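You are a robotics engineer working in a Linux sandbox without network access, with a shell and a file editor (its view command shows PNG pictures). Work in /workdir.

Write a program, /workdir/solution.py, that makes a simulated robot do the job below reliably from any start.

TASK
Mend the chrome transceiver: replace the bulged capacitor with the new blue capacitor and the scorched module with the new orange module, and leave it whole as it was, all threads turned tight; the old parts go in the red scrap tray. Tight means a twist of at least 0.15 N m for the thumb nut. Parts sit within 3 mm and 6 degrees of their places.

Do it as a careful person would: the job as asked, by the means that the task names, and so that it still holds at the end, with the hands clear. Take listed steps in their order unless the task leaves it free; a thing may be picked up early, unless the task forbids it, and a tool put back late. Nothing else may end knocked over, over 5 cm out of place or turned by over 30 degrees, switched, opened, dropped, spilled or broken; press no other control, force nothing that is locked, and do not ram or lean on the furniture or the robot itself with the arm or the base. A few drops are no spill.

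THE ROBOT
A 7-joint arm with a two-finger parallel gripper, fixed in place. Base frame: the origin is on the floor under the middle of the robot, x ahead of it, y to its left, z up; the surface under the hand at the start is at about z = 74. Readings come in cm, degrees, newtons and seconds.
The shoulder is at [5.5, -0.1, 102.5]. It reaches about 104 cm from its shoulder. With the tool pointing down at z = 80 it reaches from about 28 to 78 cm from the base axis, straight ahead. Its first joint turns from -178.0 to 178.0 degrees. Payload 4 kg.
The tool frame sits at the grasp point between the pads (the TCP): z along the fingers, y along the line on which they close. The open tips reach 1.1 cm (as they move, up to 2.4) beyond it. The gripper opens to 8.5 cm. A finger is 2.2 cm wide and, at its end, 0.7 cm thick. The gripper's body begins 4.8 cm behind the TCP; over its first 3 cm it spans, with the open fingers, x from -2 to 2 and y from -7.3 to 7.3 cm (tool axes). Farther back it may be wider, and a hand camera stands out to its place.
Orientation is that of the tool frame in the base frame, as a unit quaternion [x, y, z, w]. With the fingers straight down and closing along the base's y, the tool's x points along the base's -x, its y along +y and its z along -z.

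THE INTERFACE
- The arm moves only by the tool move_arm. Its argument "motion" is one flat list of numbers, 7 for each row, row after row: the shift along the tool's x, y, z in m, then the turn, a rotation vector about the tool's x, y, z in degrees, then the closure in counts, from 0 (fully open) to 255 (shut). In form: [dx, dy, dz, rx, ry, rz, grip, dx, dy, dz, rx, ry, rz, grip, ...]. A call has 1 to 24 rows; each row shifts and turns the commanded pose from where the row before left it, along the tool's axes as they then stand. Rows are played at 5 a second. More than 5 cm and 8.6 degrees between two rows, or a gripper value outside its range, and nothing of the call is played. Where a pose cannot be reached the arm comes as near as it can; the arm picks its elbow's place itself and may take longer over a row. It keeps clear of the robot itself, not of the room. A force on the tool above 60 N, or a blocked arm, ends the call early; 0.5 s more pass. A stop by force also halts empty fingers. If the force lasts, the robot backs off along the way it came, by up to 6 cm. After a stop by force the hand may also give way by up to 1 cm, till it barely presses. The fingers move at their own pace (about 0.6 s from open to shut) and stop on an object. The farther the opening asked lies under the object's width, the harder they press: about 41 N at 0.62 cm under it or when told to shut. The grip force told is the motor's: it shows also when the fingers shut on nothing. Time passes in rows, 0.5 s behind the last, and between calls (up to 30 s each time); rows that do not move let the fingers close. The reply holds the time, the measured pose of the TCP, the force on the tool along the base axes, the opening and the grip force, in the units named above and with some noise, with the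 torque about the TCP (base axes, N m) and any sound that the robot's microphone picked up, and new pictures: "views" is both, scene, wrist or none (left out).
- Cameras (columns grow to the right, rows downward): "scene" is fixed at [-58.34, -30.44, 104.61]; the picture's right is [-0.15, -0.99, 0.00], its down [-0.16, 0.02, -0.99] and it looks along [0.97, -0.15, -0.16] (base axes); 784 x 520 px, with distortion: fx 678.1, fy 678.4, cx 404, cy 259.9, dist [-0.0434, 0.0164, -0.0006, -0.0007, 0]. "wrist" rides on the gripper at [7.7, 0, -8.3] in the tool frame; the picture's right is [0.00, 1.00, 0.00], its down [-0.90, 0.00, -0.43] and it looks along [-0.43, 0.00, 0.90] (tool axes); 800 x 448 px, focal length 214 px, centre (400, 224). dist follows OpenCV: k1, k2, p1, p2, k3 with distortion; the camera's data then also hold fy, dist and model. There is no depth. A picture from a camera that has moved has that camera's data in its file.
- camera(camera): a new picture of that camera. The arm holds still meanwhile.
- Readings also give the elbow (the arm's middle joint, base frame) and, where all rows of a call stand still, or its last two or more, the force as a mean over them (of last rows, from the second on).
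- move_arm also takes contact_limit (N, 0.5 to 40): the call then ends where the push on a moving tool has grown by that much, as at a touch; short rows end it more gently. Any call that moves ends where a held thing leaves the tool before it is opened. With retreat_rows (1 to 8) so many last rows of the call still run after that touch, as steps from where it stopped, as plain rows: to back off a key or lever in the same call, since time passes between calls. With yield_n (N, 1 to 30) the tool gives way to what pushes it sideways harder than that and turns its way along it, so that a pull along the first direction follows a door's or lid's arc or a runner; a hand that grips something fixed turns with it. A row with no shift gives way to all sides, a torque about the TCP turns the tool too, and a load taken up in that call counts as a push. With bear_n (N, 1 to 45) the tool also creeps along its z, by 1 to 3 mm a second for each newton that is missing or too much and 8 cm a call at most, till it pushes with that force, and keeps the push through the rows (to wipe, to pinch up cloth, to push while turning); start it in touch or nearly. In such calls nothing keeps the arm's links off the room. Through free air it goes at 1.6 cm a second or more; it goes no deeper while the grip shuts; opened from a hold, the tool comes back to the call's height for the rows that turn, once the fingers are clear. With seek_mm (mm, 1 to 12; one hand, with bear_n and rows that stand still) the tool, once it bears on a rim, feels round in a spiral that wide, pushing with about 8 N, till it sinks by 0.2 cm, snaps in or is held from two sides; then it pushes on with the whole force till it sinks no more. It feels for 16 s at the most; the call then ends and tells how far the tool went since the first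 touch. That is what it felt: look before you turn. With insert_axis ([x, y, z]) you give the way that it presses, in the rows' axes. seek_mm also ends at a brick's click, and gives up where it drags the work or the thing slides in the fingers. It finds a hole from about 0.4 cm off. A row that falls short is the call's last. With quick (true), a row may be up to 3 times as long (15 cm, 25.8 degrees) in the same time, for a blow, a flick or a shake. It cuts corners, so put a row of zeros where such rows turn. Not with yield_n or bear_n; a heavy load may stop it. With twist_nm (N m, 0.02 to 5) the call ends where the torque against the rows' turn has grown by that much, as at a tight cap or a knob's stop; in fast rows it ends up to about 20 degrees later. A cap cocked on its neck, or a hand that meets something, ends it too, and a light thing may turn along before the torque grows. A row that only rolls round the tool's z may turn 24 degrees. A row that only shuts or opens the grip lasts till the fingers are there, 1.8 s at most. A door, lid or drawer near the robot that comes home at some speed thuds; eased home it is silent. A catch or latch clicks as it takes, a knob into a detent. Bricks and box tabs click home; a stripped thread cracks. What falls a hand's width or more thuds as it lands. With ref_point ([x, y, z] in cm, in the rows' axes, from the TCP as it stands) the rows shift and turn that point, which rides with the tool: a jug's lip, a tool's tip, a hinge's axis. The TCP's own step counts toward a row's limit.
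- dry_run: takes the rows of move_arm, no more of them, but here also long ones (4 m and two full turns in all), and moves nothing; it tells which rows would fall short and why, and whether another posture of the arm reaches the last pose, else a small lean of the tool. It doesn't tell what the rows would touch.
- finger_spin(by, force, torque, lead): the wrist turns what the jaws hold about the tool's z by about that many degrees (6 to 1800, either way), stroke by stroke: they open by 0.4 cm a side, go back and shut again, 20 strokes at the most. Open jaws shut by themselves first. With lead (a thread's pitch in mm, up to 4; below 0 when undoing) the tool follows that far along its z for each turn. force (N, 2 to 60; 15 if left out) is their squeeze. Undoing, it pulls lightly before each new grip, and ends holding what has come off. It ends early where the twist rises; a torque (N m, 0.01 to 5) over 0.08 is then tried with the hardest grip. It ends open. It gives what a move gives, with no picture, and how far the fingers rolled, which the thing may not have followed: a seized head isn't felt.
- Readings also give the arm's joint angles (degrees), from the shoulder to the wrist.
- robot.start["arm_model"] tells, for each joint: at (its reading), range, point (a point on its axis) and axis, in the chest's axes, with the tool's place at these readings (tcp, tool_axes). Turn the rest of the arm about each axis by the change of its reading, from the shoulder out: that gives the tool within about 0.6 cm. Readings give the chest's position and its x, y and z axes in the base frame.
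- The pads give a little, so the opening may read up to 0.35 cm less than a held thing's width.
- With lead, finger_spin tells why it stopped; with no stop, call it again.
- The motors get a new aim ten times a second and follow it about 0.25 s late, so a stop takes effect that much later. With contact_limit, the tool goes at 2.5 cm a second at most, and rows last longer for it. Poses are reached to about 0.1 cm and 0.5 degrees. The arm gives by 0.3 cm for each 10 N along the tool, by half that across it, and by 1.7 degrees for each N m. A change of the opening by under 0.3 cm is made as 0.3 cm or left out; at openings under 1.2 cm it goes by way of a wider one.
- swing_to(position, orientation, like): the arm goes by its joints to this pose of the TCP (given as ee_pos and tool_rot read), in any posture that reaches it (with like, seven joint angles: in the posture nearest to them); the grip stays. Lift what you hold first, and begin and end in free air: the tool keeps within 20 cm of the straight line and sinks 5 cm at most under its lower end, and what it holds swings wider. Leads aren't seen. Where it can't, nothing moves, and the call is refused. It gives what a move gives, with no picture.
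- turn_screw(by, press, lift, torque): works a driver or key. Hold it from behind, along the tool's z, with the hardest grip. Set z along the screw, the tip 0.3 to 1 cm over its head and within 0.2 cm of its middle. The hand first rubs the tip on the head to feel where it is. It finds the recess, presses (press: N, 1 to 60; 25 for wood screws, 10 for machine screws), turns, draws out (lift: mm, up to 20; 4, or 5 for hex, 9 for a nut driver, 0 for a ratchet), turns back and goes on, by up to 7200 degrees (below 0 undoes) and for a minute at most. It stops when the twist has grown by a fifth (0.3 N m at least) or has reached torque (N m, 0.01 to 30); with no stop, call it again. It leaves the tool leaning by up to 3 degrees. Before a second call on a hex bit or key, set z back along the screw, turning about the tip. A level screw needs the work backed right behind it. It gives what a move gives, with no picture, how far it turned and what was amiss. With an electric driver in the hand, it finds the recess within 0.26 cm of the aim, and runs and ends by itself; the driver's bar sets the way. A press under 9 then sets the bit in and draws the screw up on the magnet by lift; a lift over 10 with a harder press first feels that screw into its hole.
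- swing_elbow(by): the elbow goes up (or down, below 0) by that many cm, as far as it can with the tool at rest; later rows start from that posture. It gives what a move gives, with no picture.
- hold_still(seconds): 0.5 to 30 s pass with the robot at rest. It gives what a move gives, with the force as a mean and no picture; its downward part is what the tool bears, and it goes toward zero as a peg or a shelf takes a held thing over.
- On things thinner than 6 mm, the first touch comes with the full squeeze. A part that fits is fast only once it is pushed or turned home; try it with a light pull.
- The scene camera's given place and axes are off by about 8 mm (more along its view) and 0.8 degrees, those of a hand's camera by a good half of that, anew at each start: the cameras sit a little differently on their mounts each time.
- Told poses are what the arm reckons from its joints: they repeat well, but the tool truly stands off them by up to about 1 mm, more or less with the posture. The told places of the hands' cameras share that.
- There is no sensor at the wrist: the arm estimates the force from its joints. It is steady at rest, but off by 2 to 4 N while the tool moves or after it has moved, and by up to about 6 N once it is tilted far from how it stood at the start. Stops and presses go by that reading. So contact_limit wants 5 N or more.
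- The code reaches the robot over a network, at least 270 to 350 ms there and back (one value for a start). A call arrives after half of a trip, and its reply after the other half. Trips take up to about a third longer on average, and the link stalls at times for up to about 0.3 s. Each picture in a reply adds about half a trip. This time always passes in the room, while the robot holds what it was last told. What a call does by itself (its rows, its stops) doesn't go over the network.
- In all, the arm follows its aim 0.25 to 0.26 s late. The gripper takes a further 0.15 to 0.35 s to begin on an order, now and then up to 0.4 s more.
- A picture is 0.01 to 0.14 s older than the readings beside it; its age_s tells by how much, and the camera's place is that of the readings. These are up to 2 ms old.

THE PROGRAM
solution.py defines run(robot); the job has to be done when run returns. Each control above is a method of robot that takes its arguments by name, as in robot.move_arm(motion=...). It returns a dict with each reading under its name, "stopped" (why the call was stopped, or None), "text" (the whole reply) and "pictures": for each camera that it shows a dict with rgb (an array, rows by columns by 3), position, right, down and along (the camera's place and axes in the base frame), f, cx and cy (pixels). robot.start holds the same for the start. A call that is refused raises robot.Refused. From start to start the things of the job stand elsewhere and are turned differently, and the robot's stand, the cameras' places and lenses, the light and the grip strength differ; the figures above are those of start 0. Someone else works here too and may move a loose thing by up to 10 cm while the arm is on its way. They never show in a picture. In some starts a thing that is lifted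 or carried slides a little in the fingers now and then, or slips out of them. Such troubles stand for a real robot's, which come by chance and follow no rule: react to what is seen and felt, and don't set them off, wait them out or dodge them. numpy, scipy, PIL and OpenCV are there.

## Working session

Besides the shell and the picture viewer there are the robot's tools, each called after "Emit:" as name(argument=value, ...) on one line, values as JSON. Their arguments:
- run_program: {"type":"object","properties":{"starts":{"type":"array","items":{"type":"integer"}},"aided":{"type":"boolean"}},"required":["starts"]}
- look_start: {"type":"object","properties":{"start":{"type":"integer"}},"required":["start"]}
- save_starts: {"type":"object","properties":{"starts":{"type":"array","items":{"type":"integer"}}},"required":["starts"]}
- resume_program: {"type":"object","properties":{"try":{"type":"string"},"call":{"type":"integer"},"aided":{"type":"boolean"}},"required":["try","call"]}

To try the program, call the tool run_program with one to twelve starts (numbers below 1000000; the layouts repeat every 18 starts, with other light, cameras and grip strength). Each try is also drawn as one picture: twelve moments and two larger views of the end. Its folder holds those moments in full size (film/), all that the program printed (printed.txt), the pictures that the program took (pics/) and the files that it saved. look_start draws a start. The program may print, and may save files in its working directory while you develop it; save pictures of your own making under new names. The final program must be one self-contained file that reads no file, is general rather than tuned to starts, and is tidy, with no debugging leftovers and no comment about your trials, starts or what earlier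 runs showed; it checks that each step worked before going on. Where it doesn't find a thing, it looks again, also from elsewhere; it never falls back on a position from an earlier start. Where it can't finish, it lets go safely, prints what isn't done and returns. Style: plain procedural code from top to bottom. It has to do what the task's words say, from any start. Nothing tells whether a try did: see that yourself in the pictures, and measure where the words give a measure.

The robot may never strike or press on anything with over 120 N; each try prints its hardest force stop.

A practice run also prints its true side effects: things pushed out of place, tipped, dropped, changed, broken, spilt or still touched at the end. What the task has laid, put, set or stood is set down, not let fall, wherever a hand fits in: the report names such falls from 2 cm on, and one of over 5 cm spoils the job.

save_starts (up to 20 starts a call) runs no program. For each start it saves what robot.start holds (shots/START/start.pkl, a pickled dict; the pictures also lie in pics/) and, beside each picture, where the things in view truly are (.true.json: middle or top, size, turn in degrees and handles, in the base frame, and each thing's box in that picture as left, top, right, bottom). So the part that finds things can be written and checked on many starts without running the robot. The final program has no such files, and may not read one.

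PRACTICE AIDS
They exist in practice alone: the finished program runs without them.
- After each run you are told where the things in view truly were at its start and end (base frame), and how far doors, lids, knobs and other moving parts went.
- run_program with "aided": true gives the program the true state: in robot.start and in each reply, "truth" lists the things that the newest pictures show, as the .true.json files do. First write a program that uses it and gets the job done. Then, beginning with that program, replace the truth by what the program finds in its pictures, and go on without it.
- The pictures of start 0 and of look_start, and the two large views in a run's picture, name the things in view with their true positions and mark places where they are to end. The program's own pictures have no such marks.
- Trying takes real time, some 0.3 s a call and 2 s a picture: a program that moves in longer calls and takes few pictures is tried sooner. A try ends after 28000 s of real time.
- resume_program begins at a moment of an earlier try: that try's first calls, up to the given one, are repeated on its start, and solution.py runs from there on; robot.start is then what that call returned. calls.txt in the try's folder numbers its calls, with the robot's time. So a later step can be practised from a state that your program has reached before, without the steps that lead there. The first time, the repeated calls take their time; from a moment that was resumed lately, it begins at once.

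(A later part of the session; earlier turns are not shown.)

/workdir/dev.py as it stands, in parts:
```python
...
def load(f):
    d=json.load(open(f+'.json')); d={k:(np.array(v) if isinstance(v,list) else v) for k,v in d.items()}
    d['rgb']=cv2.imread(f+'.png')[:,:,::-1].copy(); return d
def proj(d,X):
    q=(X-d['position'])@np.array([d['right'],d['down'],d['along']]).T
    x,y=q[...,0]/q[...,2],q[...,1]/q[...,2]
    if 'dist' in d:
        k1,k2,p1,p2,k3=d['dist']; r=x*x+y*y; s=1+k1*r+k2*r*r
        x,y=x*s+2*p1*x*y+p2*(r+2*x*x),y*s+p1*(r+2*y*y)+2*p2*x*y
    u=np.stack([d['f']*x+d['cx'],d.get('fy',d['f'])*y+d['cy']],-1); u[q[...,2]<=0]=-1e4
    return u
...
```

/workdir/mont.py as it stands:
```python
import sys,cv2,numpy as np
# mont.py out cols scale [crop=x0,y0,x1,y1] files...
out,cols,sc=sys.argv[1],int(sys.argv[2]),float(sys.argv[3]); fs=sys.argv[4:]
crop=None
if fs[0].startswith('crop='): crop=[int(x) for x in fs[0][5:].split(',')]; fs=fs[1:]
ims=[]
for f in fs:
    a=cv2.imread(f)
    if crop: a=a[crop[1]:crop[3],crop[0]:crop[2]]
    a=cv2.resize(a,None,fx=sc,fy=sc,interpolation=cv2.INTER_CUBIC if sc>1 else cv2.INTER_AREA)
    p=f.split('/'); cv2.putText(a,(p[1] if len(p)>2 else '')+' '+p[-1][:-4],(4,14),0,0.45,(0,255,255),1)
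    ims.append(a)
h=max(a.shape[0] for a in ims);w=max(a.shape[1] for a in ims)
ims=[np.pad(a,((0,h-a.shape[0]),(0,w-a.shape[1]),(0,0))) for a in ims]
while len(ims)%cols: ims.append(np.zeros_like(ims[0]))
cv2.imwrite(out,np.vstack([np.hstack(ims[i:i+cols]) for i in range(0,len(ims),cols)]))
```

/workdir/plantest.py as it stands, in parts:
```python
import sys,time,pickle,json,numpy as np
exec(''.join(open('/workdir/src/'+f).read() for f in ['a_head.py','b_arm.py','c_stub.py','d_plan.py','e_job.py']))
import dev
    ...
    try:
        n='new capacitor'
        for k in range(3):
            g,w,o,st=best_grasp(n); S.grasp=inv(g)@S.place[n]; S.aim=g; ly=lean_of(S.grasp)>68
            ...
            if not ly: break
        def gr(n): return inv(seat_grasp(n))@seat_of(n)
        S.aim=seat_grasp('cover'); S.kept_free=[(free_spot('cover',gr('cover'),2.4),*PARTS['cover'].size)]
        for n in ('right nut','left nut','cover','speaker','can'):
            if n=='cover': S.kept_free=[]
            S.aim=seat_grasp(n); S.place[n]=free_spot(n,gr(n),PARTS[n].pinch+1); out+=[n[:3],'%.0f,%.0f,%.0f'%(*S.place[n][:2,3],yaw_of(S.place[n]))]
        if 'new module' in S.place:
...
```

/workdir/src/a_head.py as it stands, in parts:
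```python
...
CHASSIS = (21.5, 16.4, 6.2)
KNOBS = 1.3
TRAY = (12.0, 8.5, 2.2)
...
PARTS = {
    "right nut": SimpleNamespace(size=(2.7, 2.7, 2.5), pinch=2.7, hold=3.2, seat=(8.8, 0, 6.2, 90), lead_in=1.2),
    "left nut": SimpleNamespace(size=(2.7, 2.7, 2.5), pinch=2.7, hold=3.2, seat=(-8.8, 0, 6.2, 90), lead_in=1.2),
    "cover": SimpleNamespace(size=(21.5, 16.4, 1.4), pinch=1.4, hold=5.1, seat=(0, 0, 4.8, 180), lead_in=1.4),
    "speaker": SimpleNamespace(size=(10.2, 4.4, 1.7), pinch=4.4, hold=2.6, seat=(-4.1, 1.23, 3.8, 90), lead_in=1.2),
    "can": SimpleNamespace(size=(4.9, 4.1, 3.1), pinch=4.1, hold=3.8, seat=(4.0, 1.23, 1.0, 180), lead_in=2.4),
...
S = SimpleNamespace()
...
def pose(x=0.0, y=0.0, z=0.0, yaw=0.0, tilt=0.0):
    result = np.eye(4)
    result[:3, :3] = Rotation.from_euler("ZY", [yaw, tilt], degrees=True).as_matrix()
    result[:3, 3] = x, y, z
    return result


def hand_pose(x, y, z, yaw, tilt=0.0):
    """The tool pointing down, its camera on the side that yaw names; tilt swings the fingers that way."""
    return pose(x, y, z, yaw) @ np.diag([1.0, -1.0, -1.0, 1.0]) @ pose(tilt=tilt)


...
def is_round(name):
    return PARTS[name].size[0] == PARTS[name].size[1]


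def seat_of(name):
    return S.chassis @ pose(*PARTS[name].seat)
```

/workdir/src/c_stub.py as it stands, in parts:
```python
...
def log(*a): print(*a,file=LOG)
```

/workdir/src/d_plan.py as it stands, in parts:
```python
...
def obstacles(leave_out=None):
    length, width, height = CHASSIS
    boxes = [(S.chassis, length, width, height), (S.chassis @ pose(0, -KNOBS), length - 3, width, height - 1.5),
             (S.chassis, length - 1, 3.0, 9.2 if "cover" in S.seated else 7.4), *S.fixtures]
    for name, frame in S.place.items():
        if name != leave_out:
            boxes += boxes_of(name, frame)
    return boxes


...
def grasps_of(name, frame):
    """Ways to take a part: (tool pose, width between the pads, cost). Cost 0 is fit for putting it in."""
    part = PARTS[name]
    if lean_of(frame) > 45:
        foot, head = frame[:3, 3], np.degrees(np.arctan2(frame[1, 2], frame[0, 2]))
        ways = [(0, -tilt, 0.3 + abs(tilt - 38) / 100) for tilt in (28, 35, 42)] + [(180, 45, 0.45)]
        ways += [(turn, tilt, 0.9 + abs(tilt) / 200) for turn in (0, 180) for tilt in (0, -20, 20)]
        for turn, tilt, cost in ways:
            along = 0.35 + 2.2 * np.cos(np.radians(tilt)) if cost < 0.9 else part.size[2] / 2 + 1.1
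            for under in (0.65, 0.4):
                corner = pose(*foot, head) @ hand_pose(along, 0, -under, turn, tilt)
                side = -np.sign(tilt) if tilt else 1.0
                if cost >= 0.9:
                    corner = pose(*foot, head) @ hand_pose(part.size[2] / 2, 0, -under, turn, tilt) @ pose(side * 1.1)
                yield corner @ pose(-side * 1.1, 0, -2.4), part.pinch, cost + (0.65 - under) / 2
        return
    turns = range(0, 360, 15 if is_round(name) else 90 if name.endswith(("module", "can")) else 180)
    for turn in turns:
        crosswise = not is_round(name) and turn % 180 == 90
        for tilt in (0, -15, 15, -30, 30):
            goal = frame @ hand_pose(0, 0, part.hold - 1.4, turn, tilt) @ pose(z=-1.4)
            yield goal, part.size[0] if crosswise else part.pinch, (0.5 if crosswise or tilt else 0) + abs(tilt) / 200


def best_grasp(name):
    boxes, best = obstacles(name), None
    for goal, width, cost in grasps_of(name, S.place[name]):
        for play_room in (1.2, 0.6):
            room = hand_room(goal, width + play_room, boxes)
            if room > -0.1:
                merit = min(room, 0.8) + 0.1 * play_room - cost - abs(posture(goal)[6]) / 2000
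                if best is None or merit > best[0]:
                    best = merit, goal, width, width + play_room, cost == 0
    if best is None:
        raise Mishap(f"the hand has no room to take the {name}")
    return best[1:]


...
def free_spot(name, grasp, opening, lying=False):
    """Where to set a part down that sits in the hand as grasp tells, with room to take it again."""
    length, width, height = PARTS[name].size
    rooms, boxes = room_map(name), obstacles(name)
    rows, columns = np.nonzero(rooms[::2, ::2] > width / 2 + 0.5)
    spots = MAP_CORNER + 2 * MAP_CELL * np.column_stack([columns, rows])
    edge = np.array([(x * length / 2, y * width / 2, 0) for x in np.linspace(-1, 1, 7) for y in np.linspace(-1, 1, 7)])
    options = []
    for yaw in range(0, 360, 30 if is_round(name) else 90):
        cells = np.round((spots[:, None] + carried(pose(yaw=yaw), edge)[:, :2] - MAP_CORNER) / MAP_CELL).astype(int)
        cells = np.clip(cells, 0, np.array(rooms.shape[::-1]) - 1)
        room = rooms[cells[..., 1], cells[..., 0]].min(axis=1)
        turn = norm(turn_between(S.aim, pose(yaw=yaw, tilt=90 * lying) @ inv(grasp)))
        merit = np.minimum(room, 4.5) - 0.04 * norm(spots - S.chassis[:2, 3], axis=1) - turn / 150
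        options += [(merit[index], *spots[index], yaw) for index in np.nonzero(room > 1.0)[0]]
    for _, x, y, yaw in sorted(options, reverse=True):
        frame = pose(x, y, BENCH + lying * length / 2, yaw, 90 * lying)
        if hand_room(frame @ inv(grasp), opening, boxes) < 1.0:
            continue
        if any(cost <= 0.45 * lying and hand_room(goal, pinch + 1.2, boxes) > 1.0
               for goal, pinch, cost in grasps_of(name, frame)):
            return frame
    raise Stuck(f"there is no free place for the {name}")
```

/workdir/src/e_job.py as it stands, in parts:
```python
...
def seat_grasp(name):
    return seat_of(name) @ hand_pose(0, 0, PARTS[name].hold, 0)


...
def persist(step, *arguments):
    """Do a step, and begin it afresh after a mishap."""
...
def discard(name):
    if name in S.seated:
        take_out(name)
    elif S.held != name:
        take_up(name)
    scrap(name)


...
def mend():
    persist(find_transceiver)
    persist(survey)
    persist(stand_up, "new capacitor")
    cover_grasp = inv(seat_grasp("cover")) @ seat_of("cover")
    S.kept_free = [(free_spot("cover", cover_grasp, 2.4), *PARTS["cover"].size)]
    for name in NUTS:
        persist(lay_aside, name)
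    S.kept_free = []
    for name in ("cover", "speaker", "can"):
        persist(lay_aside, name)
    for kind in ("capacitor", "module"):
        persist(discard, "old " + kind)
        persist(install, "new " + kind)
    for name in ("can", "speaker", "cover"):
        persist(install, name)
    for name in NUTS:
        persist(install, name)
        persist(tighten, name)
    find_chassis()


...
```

```bash
cd /workdir/src && python - <<'E'
s=open('d_plan.py').read()
a=s.index("    turns = range(0, 360, 15 if is_round")
b=s.index("def best_grasp")
s=s[:a]+'''    turns = range(0, 360, 15 if is_round(name) else 90 if name.endswith(("module", "can")) else 180)
    offsets = [(0, 0)] if is_round(name) else [(0, 0), (0.8, 0), (-0.8, 0), (0, 0.5), (0.8, 0.5), (-0.8, 0.5)]
    for turn in turns:
        crosswise = not is_round(name) and turn % 180 == 90
        for tilt in (0, -12, 12, -24, 24, -36, 36):
            for aside, higher in offsets:
                goal = frame @ pose(yaw=turn) @ hand_pose(aside, 0, part.hold - 1.4 + higher, 0, tilt) @ pose(z=-1.4)
                cost = abs(tilt) / 150 + (abs(aside) + higher) / 8 + 0.01 * crosswise
                yield goal, part.size[0] if crosswise else part.pinch, cost and cost + 0.4


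'''+s[b:]
s=s.replace('''    length, width, height = CHASSIS
''','''    length, width, height = CHASSIS if "cover" in S.seated else OPEN_CHASSIS
''')
open('d_plan.py','w').write(s)
s=open('a_head.py').read()
s=s.replace("KNOBS = 1.3","OPEN_CHASSIS = (21.0, 16.0, 6.0)\nKNOBS = 1.4")
open('a_head.py','w').write(s)
s=open('e_job.py').read()
s=s.replace('''    persist(stand_up, "new capacitor")
    cover_grasp = inv(seat_grasp("cover")) @ seat_of("cover")
    S.kept_free = [(free_spot("cover", cover_grasp, 2.4), *PARTS["cover"].size)]
''','''    cover_grasp = inv(seat_grasp("cover")) @ seat_of("cover")
    S.kept_free = [(free_spot("cover", cover_grasp, 2.4), *PARTS["cover"].size)]
    persist(stand_up, "new capacitor")
''')
open('e_job.py','w').write(s)
s=open('../plantest.py').read()
l="        S.aim=seat_grasp('cover'); S.kept_free=[(free_spot('cover',gr('cover'),2.4),*PARTS['cover'].size)]\n"
g="        def gr(n): return inv(seat_grasp(n))@seat_of(n)\n"
s=s.replace(l,'').replace(g,'').replace("        n='new capacitor'\n",g+l+"        n='new capacitor'\n").replace("            if n=='cover': S.kept_free=[]\n","            if n=='cover': S.kept_free=[]; S.seated.discard(n)\n")
open('../plantest.py','w').write(s)
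E
cat a_head.py b_arm.py c_stub.py d_plan.py e_job.py z_tail.py > ../solution.py; cd ..; python plantest.py | cut -c1-260 | sed -n '1,7p;12,13p'
```

```text
0 cap (17.4 -13.6 76.8 y88 l35) -> (-45.0 -1.7 76.6 y60 l55) rig -12,-15,90 lef 0,-15,90 cov -27,-2,180 spe -44,-10,90 can -19,-15,180 mod (14.6 0.6 78.0 y32 l12) 2.0 False -> 7.00 -15.00 74.00 yaw -90.0 1.4s
1 cap (-0.5 -15.5 76.8 y179 l35) -> (-42.1 0.0 76.6 y-180 l55) rig -12,-15,90 lef 0,-15,90 cov -27,-2,180 spe -44,-10,90 can -19,-15,180 mod (29.1 -12.7 77.5 y78 l0) 2.0 True 1.3s
2 cap (20.4 -6.4 76.8 y-88 l35) -> (-13.9 -14.0 76.6 y0 l55) rig 0,-15,90 lef -44,-3,90 cov -27,-2,180 spe -21,-16,180 can -44,-14,180 mod (7.2 -14.3 77.5 y104 l0) 2.0 True 1.1s
3 cap (-18.9 -0.6 76.8 y-150 l35) -> (-18.9 -1.0 76.6 y0 l55) rig -17,-8,90 lef -12,-15,90 cov -34,-2,180 spe -22,-16,180 can 0,-15,180 mod (18.6 -15.6 77.5 y24 l0) 2.0 True 1.4s
4 cap (16.5 -15.9 76.8 y-54 l35) -> (-6.9 -15.0 76.6 y0 l55) rig 2,-15,90 lef -12,-15,120 cov -30,-5,180 spe -43,-17,180 can -15,0,180 mod (29.3 -6.7 77.5 y131 l0) 2.0 True 1.2s
5 cap (23.6 -15.3 76.7 y71 l0) -> (-11.0 -14.4 76.7 y150 l0) cap (-12.3 -13.7 76.8 y150 l35) -> (-8.9 -15.0 76.6 y0 l55) rig 7,-15,90 lef -14,-15,90 cov -30,-2,180 spe -24,-16,180 can -35,-15,180 mod (0.3 -15.3 77.5 y9 l0) 2.0 True 1.4s
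6 cap (21.9 -8.3 77.6 y78 l28) -> (-42.1 -16.9 76.4 y60 l62) rig -12,-15,90 lef 0,-15,90 cov -28,-2,180 spe -45,-2,90 can -19,-15,180 mod (13.4 -11.9 77.5 y69 l0) 2.0 True 1.1s
11 cap (26.9 -5.7 76.8 y150 l42) -> (-6.6 -15.9 76.8 y30 l48) rig 2,-15,90 lef -12,-15,120 cov -30,-5,180 spe -43,-17,180 can -15,0,180 mod (8.9 -15.0 77.5 y66 l0) 2.0 True 1.8s
12 cap (-17.9 1.1 76.8 y-160 l35) -> (7.9 -15.0 76.6 y-180 l55) rig -17,-4,90 lef -14,-14,90 cov -34,-2,180 spe -24,-16,180 can -1,-15,180 mod (15.5 -15.1 77.5 y78 l0) 2.0 True 0.9s
```

```bash
cd /workdir/src && sed -i 's/- 0.04 \* norm(spots/- 0.07 * norm(spots/' d_plan.py && cat a_head.py b_arm.py c_stub.py d_plan.py e_job.py z_tail.py > ../solution.py; cd ..; python plantest.py | cut -c1-220 | sed -n '1,3p;7p'
```

```text
0 cap (17.4 -13.6 76.8 y88 l35) -> (-45.0 -1.7 76.6 y60 l55) rig -12,-15,90 lef 0,-15,90 cov -27,-2,180 spe -44,-10,90 can 7,-15,180 mod (14.6 0.6 78.0 y32 l12) 2.0 False -> -19.00 -15.00 74.00 yaw 180.0 1.5s
1 cap (-0.5 -15.5 76.8 y179 l35) -> (-27.0 -13.3 76.6 y-120 l55) rig -12,-15,90 lef 0,-15,90 cov -27,-2,180 spe -44,0,90 can 7,-15,180 mod (29.1 -12.7 77.5 y78 l0) 2.0 True 1.4s
2 cap (20.4 -6.4 76.8 y-88 l35) -> (-13.9 -14.0 76.6 y0 l55) rig 0,-15,90 lef -6,-14,90 cov -28,-2,180 spe -21,-16,180 can -44,-15,180 mod (7.2 -14.3 77.5 y104 l0) 2.0 True 1.1s
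6 cap (21.9 -8.3 77.6 y78 l28) -> (-26.2 -15.0 76.4 y0 l62) rig -12,-15,90 lef 0,-15,90 cov -26,-1,180 spe -44,-1,90 can -32,-15,180 mod (13.4 -11.9 77.5 y69 l0) 2.0 True 0.8s
```

Emit:
run_program(starts=[0,5,6,11], aided=true)

```text
start 0: the program ran to its end; ended at 1640 s after 467 calls; force stops 0; side effects: none; picture: runs/015_start0/film.png
truly, at the start (base frame, cm): chrome cover middle [35.9, -43.0, 81.0], turned -135.0 degrees; blue capacitor middle [13.0, -44.6, 74.9], turned 133.0 degrees; orange module middle [26.3, -52.7, 75.2], turned 77.0 degrees; thumb nut middle [42.1, -36.8, 81.4], turned -135.0 degrees; thumb nut middle [29.7, -49.2, 81.4], turned -135.0 degrees; red scrap tray top [18.7, -59.4, 74.4], turned 58.0 degrees; red scrap tray middle [18.7, -59.4, 75.1], turned 58.0 degrees; transceiver chassis middle [35.5, -42.5, 77.7], turned -135.0 degrees; short bubble sheet middle [6.9, -68.4, 74.2], its own corners [[3.4, -55.0, 74.2], [-6.5, -64.9, 74.2], [10.4, -81.9, 74.2], [20.3, -72.0, 74.2]], 100% lying open
truly, at the end (base frame, cm): chrome cover middle [35.9, -43.1, 81.0], turned -135.0 degrees; thumb nut middle [42.1, -36.8, 81.4], turned -123.0 degrees; thumb nut middle [29.7, -49.2, 81.4], turned -13.0 degrees; bulged capacitor middle [17.9, -60.7, 75.7], turned 148.0 degrees; scorched module middle [20.0, -57.3, 75.6], turned 58.0 degrees; red scrap tray top [18.7, -59.4, 74.4], turned 58.0 degrees; transceiver chassis middle [35.4, -42.6, 77.7], turned -135.0 degrees; red scrap tray middle [18.7, -59.4, 75.1], turned 58.0 degrees; transceiver leaflet middle [56.5, -59.1, 87.3], turned -152.0 degrees; short bubble sheet middle [6.9, -68.4, 74.2], its own corners [[3.4, -55.0, 74.2], [-6.5, -64.9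, 74.2], [10.4, -81.9, 74.2], [20.3, -72.0, 74.2]], 100% lying open
sim 1640.3 real 1194 cpu 11

start 5: the program ran to its end; ended at 275 s after 158 calls; force stops 0; side effects: none; picture: runs/015_start5/film.png
truly, at the start (base frame, cm): chrome cover middle [46.5, -53.6, 81.0], turned -135.0 degrees; blue capacitor middle [19.0, -59.5, 74.9], turned 116.0 degrees; orange module middle [35.5, -43.0, 75.2], turned -126.0 degrees; thumb nut middle [52.7, -47.4, 81.4], turned -135.0 degrees; thumb nut middle [40.3, -59.8, 81.4], turned -135.0 degrees; red scrap tray top [33.4, -67.7, 74.4], turned -170.0 degrees; transceiver chassis middle [46.1, -53.1, 77.7], turned -135.0 degrees; red scrap tray middle [33.4, -67.7, 75.1], turned -170.0 degrees
truly, at the end (base frame, cm): chrome cover middle [46.5, -53.6, 81.0], turned -135.0 degrees; blue capacitor middle [17.5, -63.9, 74.9], turned 125.0 degrees; orange module middle [35.5, -43.0, 75.2], turned -126.0 degrees; thumb nut middle [52.7, -47.4, 81.4], turned -135.0 degrees; thumb nut middle [40.3, -59.8, 81.4], turned -135.0 degrees; red scrap tray top [33.4, -67.7, 74.4], turned -170.0 degrees; short bubble sheet middle [17.5, -79.1, 74.2], its own corners [[14.0, -65.6, 74.2], [4.1, -75.5, 74.2], [21.1, -92.5, 74.2], [31.0, -82.6, 74.2]], 100% lying open; red scrap tray middle [33.4, -67.7, 75.1], turned -170.0 degrees; transceiver chassis middle [46.1, -53.1, 77.7], turned -135.0 degrees
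the fingers did not get the new capacitor: trying again
the fingers did not get the new capacitor: trying again
the fingers did not get the new capacitor: trying again
the fingers did not get the new capacitor: trying again
the fingers did not get the new capacitor: trying again
the fingers did not get the new capacitor: trying again
Not finished: could not stand up new capacitor
sim 274.5 real 174 cpu 3

start 6: the program ran to its end; ended at 329 s after 181 calls; force stops 0; side effects: none; picture: runs/015_start6/film.png
truly, at the start (base frame, cm): chrome cover middle [43.0, -43.0, 81.0], turned -135.0 degrees; blue capacitor middle [21.0, -51.6, 75.4], turned 123.0 degrees; orange module middle [25.1, -44.1, 75.2], turned -66.0 degrees; thumb nut middle [49.2, -36.8, 81.4], turned -135.0 degrees; thumb nut middle [36.8, -49.2, 81.4], turned -135.0 degrees; red scrap tray top [31.3, -59.1, 74.4], turned -136.0 degrees; red scrap tray middle [31.3, -59.1, 75.1], turned -136.0 degrees; short bubble sheet middle [14.0, -68.4, 74.2], its own corners [[10.5, -55.0, 74.2], [0.6, -64.9, 74.2], [17.5, -81.9, 74.2], [27.4, -72.0, 74.2]], 100% lying open; transceiver chassis middle [42.5, -42.5, 77.7], turned -135.0 degrees
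truly, at the end (base frame, cm): chrome cover middle [43.0, -43.0, 81.0], turned -135.0 degrees; blue capacitor middle [69.9, -16.1, 74.9], turned 105.0 degrees; orange module middle [25.1, -44.1, 75.2], turned -66.0 degrees; thumb nut middle [49.2, -36.8, 81.4], turned -135.0 degrees; thumb nut middle [36.8, -49.2, 81.4], turned -135.0 degrees; red scrap tray top [31.3, -59.1, 74.4], turned -136.0 degrees; transceiver chassis middle [42.5, -42.5, 77.7], turned -135.0 degrees
the fingers did not get the new capacitor: trying again
the fingers did not get the new capacitor: trying again
the fingers did not get the new capacitor: trying again
the fingers did not get the new capacitor: trying again
the fingers did not get the new capacitor: trying again
the fingers did not get the new capacitor: trying again
Not finished: could not stand up new capacitor
sim 329.3 real 210 cpu 3

start 11: the program ran to its end; ended at 748 s after 168 calls; force stops 0; side effects: rp can is still touched; picture: runs/015_start11/film.png
truly, at the start (base frame, cm): chrome cover middle [43.0, 50.1, 81.0], turned -45.0 degrees; blue capacitor middle [58.4, 25.5, 74.9], turned -75.0 degrees; orange module middle [38.7, 33.2, 75.2], turned 21.0 degrees; thumb nut middle [36.8, 56.3, 81.4], turned -45.0 degrees; thumb nut middle [49.2, 43.8, 81.4], turned -45.0 degrees; red scrap tray top [61.4, 38.0, 74.4], turned -45.0 degrees; transceiver chassis middle [42.5, 49.6, 77.7], turned -45.0 degrees
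truly, at the end (base frame, cm): loudspeaker middle [1.2, 67.7, 74.8], turned -135.0 degrees; chrome cover middle [22.5, 63.7, 76.2], turned 45.0 degrees; blue capacitor middle [25.1, 46.6, 75.2], turned 171.0 degrees; orange module middle [38.7, 33.2, 75.2], turned 21.0 degrees; screening can middle [46.7, 48.1, 91.7], turned -45.0 degrees; thumb nut middle [7.6, 68.4, 75.2], turned -47.0 degrees; thumb nut middle [32.4, 39.3, 75.2], turned 104.0 degrees; bulged capacitor middle [41.0, 53.7, 76.3], turned -45.0 degrees; scorched module middle [46.7, 48.1, 76.2], turned -45.0 degrees; red scrap tray top [61.4, 38.0, 74.4], turned -45.0 degrees; transceiver chassis middle [42.5, 49.6, 77.7], turned -45.0 degrees; red scrap tray middle [61.4, 38.0, 75.1], turned -45.0 degrees; transceiver leaflet middle [57.0, 73.6, 87.3], turned -34.0 degrees; short bubble sheet middle [68.4, 21.1, 74.2], its own corners [[55.0, 17.5, 74.2], [64.9, 7.6, 74.2], [81.9, 24.6, 74.2], [72.0, 34.5, 74.2]], 100% lying open
Not finished: there is no free place for the can
sim 748.2 real 537 cpu 3
```

```bash
cd /workdir; cat > lg.sh <<'E'
#!/bin/bash
# events only
grep -v "^ *[0-9]* *[0-9.]* \(move_\|swing\)" runs/$1/log.txt | grep -v "^>> free_spot" | cut -c1-${2:-170}
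E
chmod +x lg.sh; ./lg.sh 015_start0 | grep -v "chassis"; sed -n 14,60p runs/015_start5/log.txt | cut -c1-170
```

```text
>> stand_up new capacitor
   locate new capacitor 17.28 -16.26 74.90 yaw 88.0 tilt 90 moved 0.0
>> take_up new capacitor
   locate new capacitor 17.28 -16.26 74.90 yaw 88.0 tilt 90 moved 0.0
>> park new capacitor
   in hand new capacitor shift [-0.09 -0.06 -0.07] tilt 0 dyaw 0.0 w 1.8
   locate new capacitor -38.11 -0.07 74.00 yaw -118.0 tilt 0 moved 0.1
>> unscrew right nut
  47  190.2 finge   8.85   0.04  83.56 y -90 l  1 w4.05 F[ 0 -1 -1] q3=-41 {'force': 20, 'by': -900, 'torque': 1.0, 'lead': -1.0}  fingers rolled: -900.0 strokes: 6
  56  287.1 finge   8.87  -0.04  83.89 y -90 l  1 w4.05 F[-1  0  2] q3=-42 {'force': 20, 'by': -900, 'torque': 1.0, 'lead': -1.0}  fingers rolled: -900.0 strokes: 6
  65  349.7 finge   8.86   0.05  84.54 y -90 l  0 w2.73 F[-1  0  1] q3=-46 {'force': 20, 'by': -900, 'torque': 1.0, 'lead': -1.0} STOP fingers rolled: -540.0 strokes: 4 s
>> park right nut
   in hand right nut shift [ 0.02  0.01 -0.04] tilt 0 dyaw 0.0 w 2.73
   locate right nut -10.04 -15.13 73.95 yaw -31.0 tilt 0 moved 0.1
>> unscrew left nut
  88  468.6 finge  -8.70   0.00  83.60 y -90 l  1 w4.05 F[ 0 -1  2] q3=-41 {'force': 20, 'by': -900, 'torque': 1.0, 'lead': -1.0}  fingers rolled: -900.0 strokes: 6
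  97  562.9 finge  -8.70   0.01  83.83 y -90 l  1 w4.05 F[ 0 -1  1] q3=-40 {'force': 20, 'by': -900, 'torque': 1.0, 'lead': -1.0}  fingers rolled: -900.0 strokes: 6
 106  608.0 finge  -8.66  -0.02  84.43 y -70 l  0 w2.73 F[-1 -1  1] q3=-47 {'force': 20, 'by': -900, 'torque': 1.0, 'lead': -1.0} STOP fingers rolled: -380.0 strokes: 3 s
>> park left nut
   in hand left nut shift [ 0.03  0.05 -0.15] tilt 0 dyaw 0.0 w 2.73
   locate left nut -0.00 -14.99 73.95 yaw 29.0 tilt 0 moved 0.0
>> take_out cover
>> park cover
   in hand cover shift [ 0.   -0.01  0.05] tilt 0 dyaw -0.2 w 1.41
   locate cover -25.03 -5.09 74.00 yaw 90.0 tilt 0 moved 0.1
>> take_out speaker
>> park speaker
   in hand speaker shift [-0.18 -0.03  0.04] tilt 0 dyaw -0.0 w 4.4
   locate speaker -40.09 -11.10 73.95 yaw 90.0 tilt 0 moved 0.1
>> take_out can
>> park can
   in hand can shift [ 0.06 -0.1   0.  ] tilt 0 dyaw 0.0 w 4.11
   locate can 7.00 -15.06 73.95 yaw 180.0 tilt 0 moved 0.1
>> take_out old capacitor
>> scrap old capacitor
   locate tray 23.76 -0.57 74.00 yaw -167.0 tilt 0 moved 0.0
   in hand old capacitor shift [-0.1  -0.15  0.03] tilt 0 dyaw 0.0 w 1.8
>> take_up new capacitor
   locate new capacitor -38.11 -0.07 74.00 yaw -118.0 tilt 0 moved 0.0
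>> plug_in new capacitor
>> insert new capacitor
   in hand new capacitor shift [ 0.06  0.05 -0.05] tilt 1 dyaw 0.0 w 1.76
>> take_out old module
>> scrap old module
   locate tray 23.76 -0.57 74.00 yaw -167.0 tilt 0 moved 0.0
   in hand old module shift [-0.12 -0.21  0.03] tilt 0 dyaw 0.8 w 2.0
>> take_up new module
   locate new module 13.65 0.07 74.00 yaw -148.0 tilt 0 moved 0.0
>> park new module
   in hand new module shift [-0.04  0.    0.05] tilt 0 dyaw 0.9 w 2.0
>> take_up new module
   locate new module -39.10 -0.07 74.00 yaw -179.0 tilt 0 moved 0.1
>> plug_in new module
>> insert new module
   in hand new module shift [-0.05 -0.01  0.03] tilt 0 dyaw 0.2 w 2.0
>> take_up can
   locate can 7.00 -15.06 73.95 yaw 180.0 tilt 0 moved 0.0
>> insert can
   in hand can shift [-0.07  0.05 -0.07] tilt 0 dyaw -0.1 w 4.11
>> take_up speaker
   locate speaker -40.09 -11.10 73.95 yaw 90.0 tilt 0 moved 0.0
>> insert speaker
   in hand speaker shift [ 0.07 -0.01 -0.06] tilt 1 dyaw -0.0 w 4.4
>> take_up cover
   locate cover -25.03 -5.09 74.00 yaw 90.0 tilt 0 moved 0.0
>> insert cover
   in hand cover shift [ 0.21  0.07 -0.01] tilt 0 dyaw 0.0 w 1.41
>> take_up right nut
   locate right nut -10.04 -15.13 73.95 yaw -31.0 tilt 0 moved 0.0
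>> insert right nut
   in hand right nut shift [ 0.06 -0.1  -0.09] tilt 0 dyaw 0.0 w 2.73
>> tighten right nut
 386 1233.2 finge   8.90   0.01  83.83 y -91 l  0 w3.96 F[-1  0  1] q3=50 {'force': 20, 'by': 900, 'torque': 0.25, 'lead': 1.0}  fingers rolled: 900.0 strokes: 6
 400 1320.7 finge   8.91   0.10  83.62 y -90 l  0 w3.96 F[0 1 0] q3=50 {'force': 20, 'by': 900, 'torque': 0.25, 'lead': 1.0}  fingers rolled: 900.0 strokes: 6
 409 1371.1 finge   8.92  -0.01  83.44 y -55 l  0 w3.96 F[0 1 1] q3=40 {'force': 20, 'by': 900, 'torque': 0.25, 'lead': 1.0} STOP fingers rolled: 352.0 strokes: 4 stopped
>> take_up left nut
   locate left nut -0.00 -14.99 73.95 yaw 29.0 tilt 0 moved 0.0
>> insert left nut
   in hand left nut shift [-0.06 -0.01 -0.12] tilt 0 dyaw 0.0 w 2.64
>> tighten left nut
 436 1480.5 finge  -8.69   0.06  83.73 y -90 l  0 w3.87 F[1 1 1] q3=52 {'force': 20, 'by': 900, 'torque': 0.25, 'lead': 1.0}  fingers rolled: 900.0 strokes: 6
 450 1568.9 finge  -8.73  -0.02  83.55 y -90 l  0 w3.87 F[-2  1  2] q3=52 {'force': 20, 'by': 900, 'torque': 0.25, 'lead': 1.0}  fingers rolled: 900.0 strokes: 6
 463 1633.8 finge  -8.69   0.06  83.37 y  57 l  0 w3.87 F[1 0 2] q3=13 {'force': 20, 'by': 900, 'torque': 0.25, 'lead': 1.0} STOP fingers rolled: 380.0 strokes: 5 stopped
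>> stand_up new capacitor
  13   42.4 swing  23.62 -23.04  88.98 y  90 l  0 w8.53 F[ 2 -1 -2] q3=1  
  14   43.6 move_  23.60 -23.00  88.97 y  90 l  0 w8.53 F[ 2 -1 -2] q3=1 {'views': 'wrist'} 
   locate new capacitor 23.23 -16.41 74.90 yaw 71.0 tilt 90 moved 0.0
  15   45.6 swing  20.68 -31.45  89.04 y  90 l  0 w8.53 F[1 1 0] q3=1  
  16   46.8 move_  20.69 -31.47  89.00 y  90 l  0 w8.53 F[ 1  0 -1] q3=1 {'views': 'wrist'} 
  17   49.8 swing  26.57 -14.47  88.97 y  90 l  0 w8.53 F[ 0 -2  0] q3=1  
  18   51.0 move_  26.57 -14.48  89.02 y  90 l  0 w8.53 F[ 0 -2  0] q3=1 {'views': 'wrist'} 
>> take_up new capacitor
  19   53.2 swing  23.63 -23.01  88.99 y  90 l  0 w8.53 F[ 0  0 -1] q3=1  
  20   54.4 move_  23.63 -22.97  88.99 y  90 l  0 w8.53 F[ 0  0 -2] q3=1 {'views': 'wrist'} 
   locate new capacitor 23.23 -16.41 74.90 yaw 71.0 tilt 90 moved 0.0
  21   56.4 swing  20.72 -31.49  89.02 y  90 l  0 w8.53 F[-1  0  0] q3=1  
  22   57.6 move_  20.72 -31.49  88.99 y  90 l  0 w8.53 F[-1  0  0] q3=1 {'views': 'wrist'} 
  23   60.6 swing  26.54 -14.47  88.95 y  90 l  0 w8.53 F[ 2 -1 -1] q3=1  
  24   61.8 move_  26.53 -14.47  89.01 y  90 l  0 w8.53 F[ 1 -1 -1] q3=1 {'views': 'wrist'} 
  25   63.5 move_  26.53 -14.47  89.00 y  90 l  0 w3.00 F[ 1 -1 -1] q3=1  
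  26   65.6 swing  23.63 -15.32  88.97 y  71 l  0 w3.00 F[ 2 -2  0] q3=1  
  27   66.9 move_  23.53 -15.32  80.13 y  71 l  0 w3.00 F[ 2  0 -2] q3=1  
  28   68.1 move_  23.55 -15.30  80.15 y  71 l  0 w3.00 F[ 2  0 -2] q3=1  
  29   69.1 move_  23.64 -15.21  80.15 y  71 l  0 w3.00 F[1 1 0] q3=1  
  30   70.2 move_  23.63 -15.22  80.15 y  71 l  0 w3.00 F[1 1 0] q3=1  
  31   71.2 move_  23.70 -15.30  80.14 y  71 l  0 w3.00 F[1 1 0] q3=1  
  32   72.4 move_  23.70 -15.29  80.14 y  71 l  0 w3.00 F[1 0 0] q3=1  
  33   73.4 move_  23.56 -15.30  80.15 y  71 l  0 w3.00 F[ 2  1 -1] q3=1  
  34   76.0 move_  23.53 -15.30  76.66 y  71 l  0 w3.00 F[1 0 1] q3=1 {'contact_limit': 6} 
  35   77.4 move_  23.62 -15.24  76.71 y  71 l  0 w2.40 F[ 1  0 -1] q3=1  
  36   78.8 move_  23.56 -15.32  76.68 y  71 l  0 w3.27 F[ 0 -1 -1] q3=1  
!! take_up the fingers did not get the new capacitor
!! stand_up the fingers did not get the new capacitor
  37   80.2 move_  23.54 -15.28  88.99 y  71 l  0 w3.27 F[ 0  0 -1] q3=2  
>> stand_up new capacitor
  38   82.3 swing  23.65 -23.01  89.06 y  90 l  0 w3.27 F[0 1 1] q3=0  
  39   83.5 move_  23.63 -22.98  89.03 y  90 l  0 w3.27 F[0 1 1] q3=0 {'views': 'wrist'} 
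   locate new capacitor 23.16 -16.48 74.90 yaw 71.0 tilt 90 moved 0.1
  40   85.5 swing  20.60 -31.61  89.03 y  90 l  0 w3.27 F[ 0  0 -2] q3=0  
  41   86.7 move_  20.60 -31.57  88.99 y  90 l  0 w3.27 F[ 0  0 -2] q3=0 {'views': 'wrist'} 
  42   89.7 swing  26.42 -14.50  89.01 y  90 l  0 w3.27 F[ 2 -1 -2] q3=2  
  43   90.9 move_  26.45 -14.55  89.06 y  90 l  0 w3.27 F[ 2 -1 -1] q3=2 {'views': 'wrist'} 
>> take_up new capacitor
  44   93.1 swing  23.53 -23.04  89.00 y  90 l  0 w3.27 F[ 1  0 -2] q3=1  
  45   94.2 move_  23.53 -23.01  88.97 y  90 l  0 w3.27 F[ 1  0 -2] q3=1 {'views': 'wrist'} 
   locate new capacitor 23.16 -16.48 74.90 yaw 71.0 tilt 90 moved 0.0
  46   96.2 swing  20.65 -31.53  89.03 y  90 l  0 w3.27 F[ 1  2 -2] q3=1  
  47   97.4 move_  20.65 -31.50  89.00 y  90 l  0 w3.27 F[ 2  2 -2] q3=1 {'views': 'wrist'} 
  48  100.4 swing  26.47 -14.52  88.96 y  90 l  0 w3.27 F[ 0  0 -2] q3=1  
  49  101.6 move_  26.50 -14.55  89.01 y  90 l  0 w3.27 F[ 0  0 -2] q3=1 {'views': 'wrist'} 
```

```bash
cd /workdir; cat > ds.py <<'E'
import pickle,glob,os,cv2,numpy as np
def shots(run):
    L=pickle.load(open(f'runs/{run}/shots.pkl','rb'))
    for s in L:
        s['file']=f"runs/{run}/pics/{s['call']:03d}_wrist.png"
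        s['run']=run
    return L
E
python - <<'E'
from ds import *
L=shots('015_start0'); print(len(L), os.path.exists(L[0]['file']))
os.system('python mont.py v/a.png 4 1 crop=200,60,600,400 '+' '.join(s['file'] for s in L if s['tag']=='hand'))
E
```

```text
70 False[ WARN:0@0.016] global loadsave.cpp:275 findDecoder imread_('runs/015_start0/pics/033_wrist.png'): can't open/read file: check file path/integrity
Traceback (most recent call last):
  File "/workdir/mont.py", line 9, in <module>
    if crop: a=a[crop[1]:crop[3],crop[0]:crop[2]]
               ~^^^^^^^^^^^^^^^^^^^^^^^^^^^^^^^^^
TypeError: 'NoneType' object is not subscriptable
```

View /workdir/v/a.png

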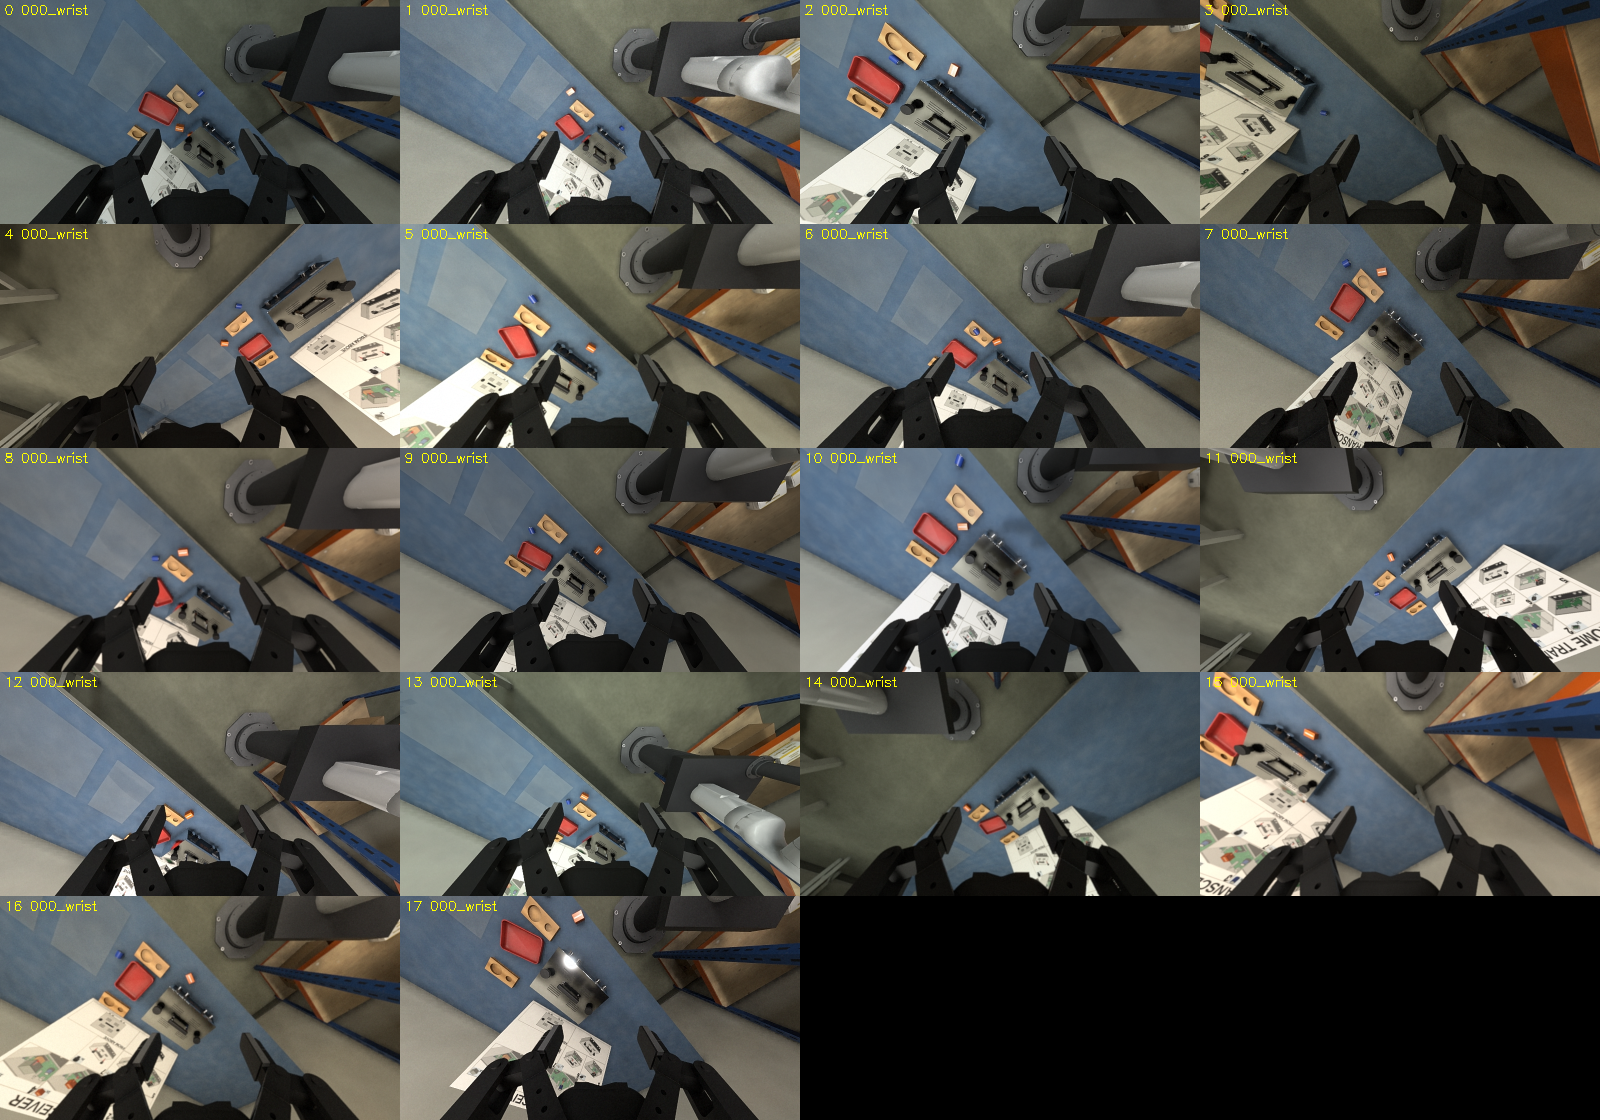

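```bash
cd /workdir; ls runs/015_start0/pics/*.png | wc -l; ls runs/015_start0/pics/ | grep png | head -8 | tr '\n' ' '; ls runs/015_start0/pics/ | grep png | tail -3 | tr '\n' ' '; python - <<'E'
from ds import *
L=shots('015_start0'); print([s['call'] for s in L[:6]],L[-1]['call'])
E
head -5 runs/015_start0/calls.txt | cut -c1-150
```

```text
72
000_scene.png 000_wrist.png 003_wrist.png 005_wrist.png 008_wrist.png 011_wrist.png 014_wrist.png 017_wrist.png 479_wrist.png 494_wrist.png 507_wrist.png [2, 4, 6, 8, 10, 12] 466
1 6.4 s swing_to
2 7.6 s move_arm
3 9.3 s swing_to
4 10.6 s move_arm
5 16.4 s swing_to
```

```bash
cd /workdir; cat > ds.py <<'E'
import pickle,glob,os,cv2,numpy as np
def shots(run):
    L=pickle.load(open(f'runs/{run}/shots.pkl','rb'))
    F=sorted(glob.glob(f'runs/{run}/pics/*_wrist.png'),key=lambda f:int(os.path.basename(f).split('_')[0]))
    F=F[len(F)-len(L):]
    for s,f in zip(L,F): s['file']=f; s['run']=run
    return L
E
python - <<'E'
from ds import *
L=shots('015_start0')
os.system('python mont.py v/a.png 4 1 crop=200,60,600,400 '+' '.join(s['file'] for s in L if s['tag']=='hand'))
E
```

```text
(no output)
```

View /workdir/v/a.png

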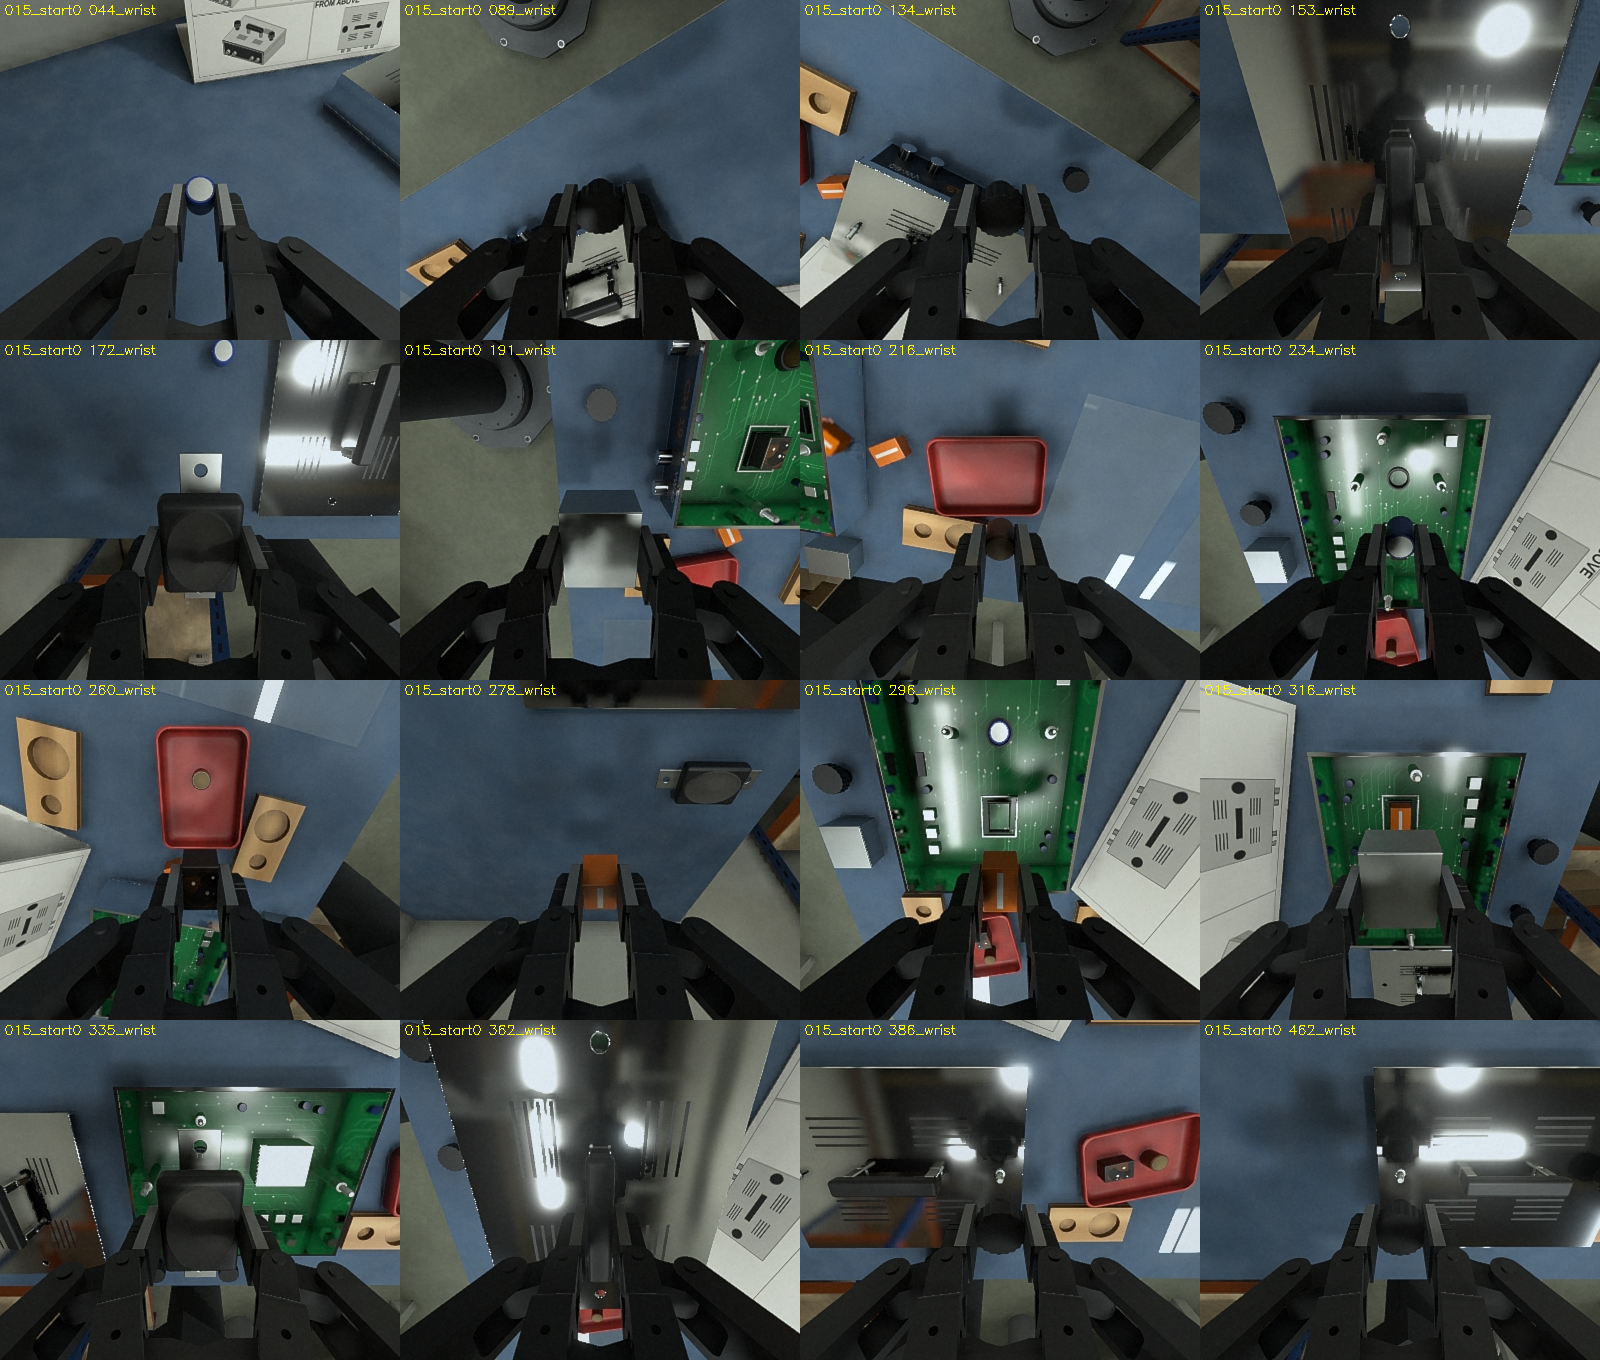

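```bash
cd /workdir; python - <<'E'
from ds import *
import dev
rows=[]
for r in ('015_start0','015_start5','015_start6','015_start11'):
    L=shots(r); row=[]
    sel=[s for s in L if s['name']=='new capacitor' and s['tag'] in('locate','end')]
    sel=sel[:3]+(sel[6:9] if r[-1] in'56' else sel[6:7]*3)
    for s in sel:
        d=dev.load(s['file'][:-4]); c=(s['world']@s['belief']@[0,0,1.2,1])[:3]
        u=dev.proj(d,c[None])[0].astype(int)
        im=np.pad(d['rgb'][:,:,::-1],((40,40),(40,40),(0,0)))[u[1]+8:u[1]+72,u[0]+8:u[0]+72]
        row.append(cv2.resize(im,None,fx=4,fy=4,interpolation=cv2.INTER_CUBIC))
    rows.append(np.hstack(row))
cv2.imwrite('v/a.png',np.vstack(rows))
E
```

```text
(no output)
```

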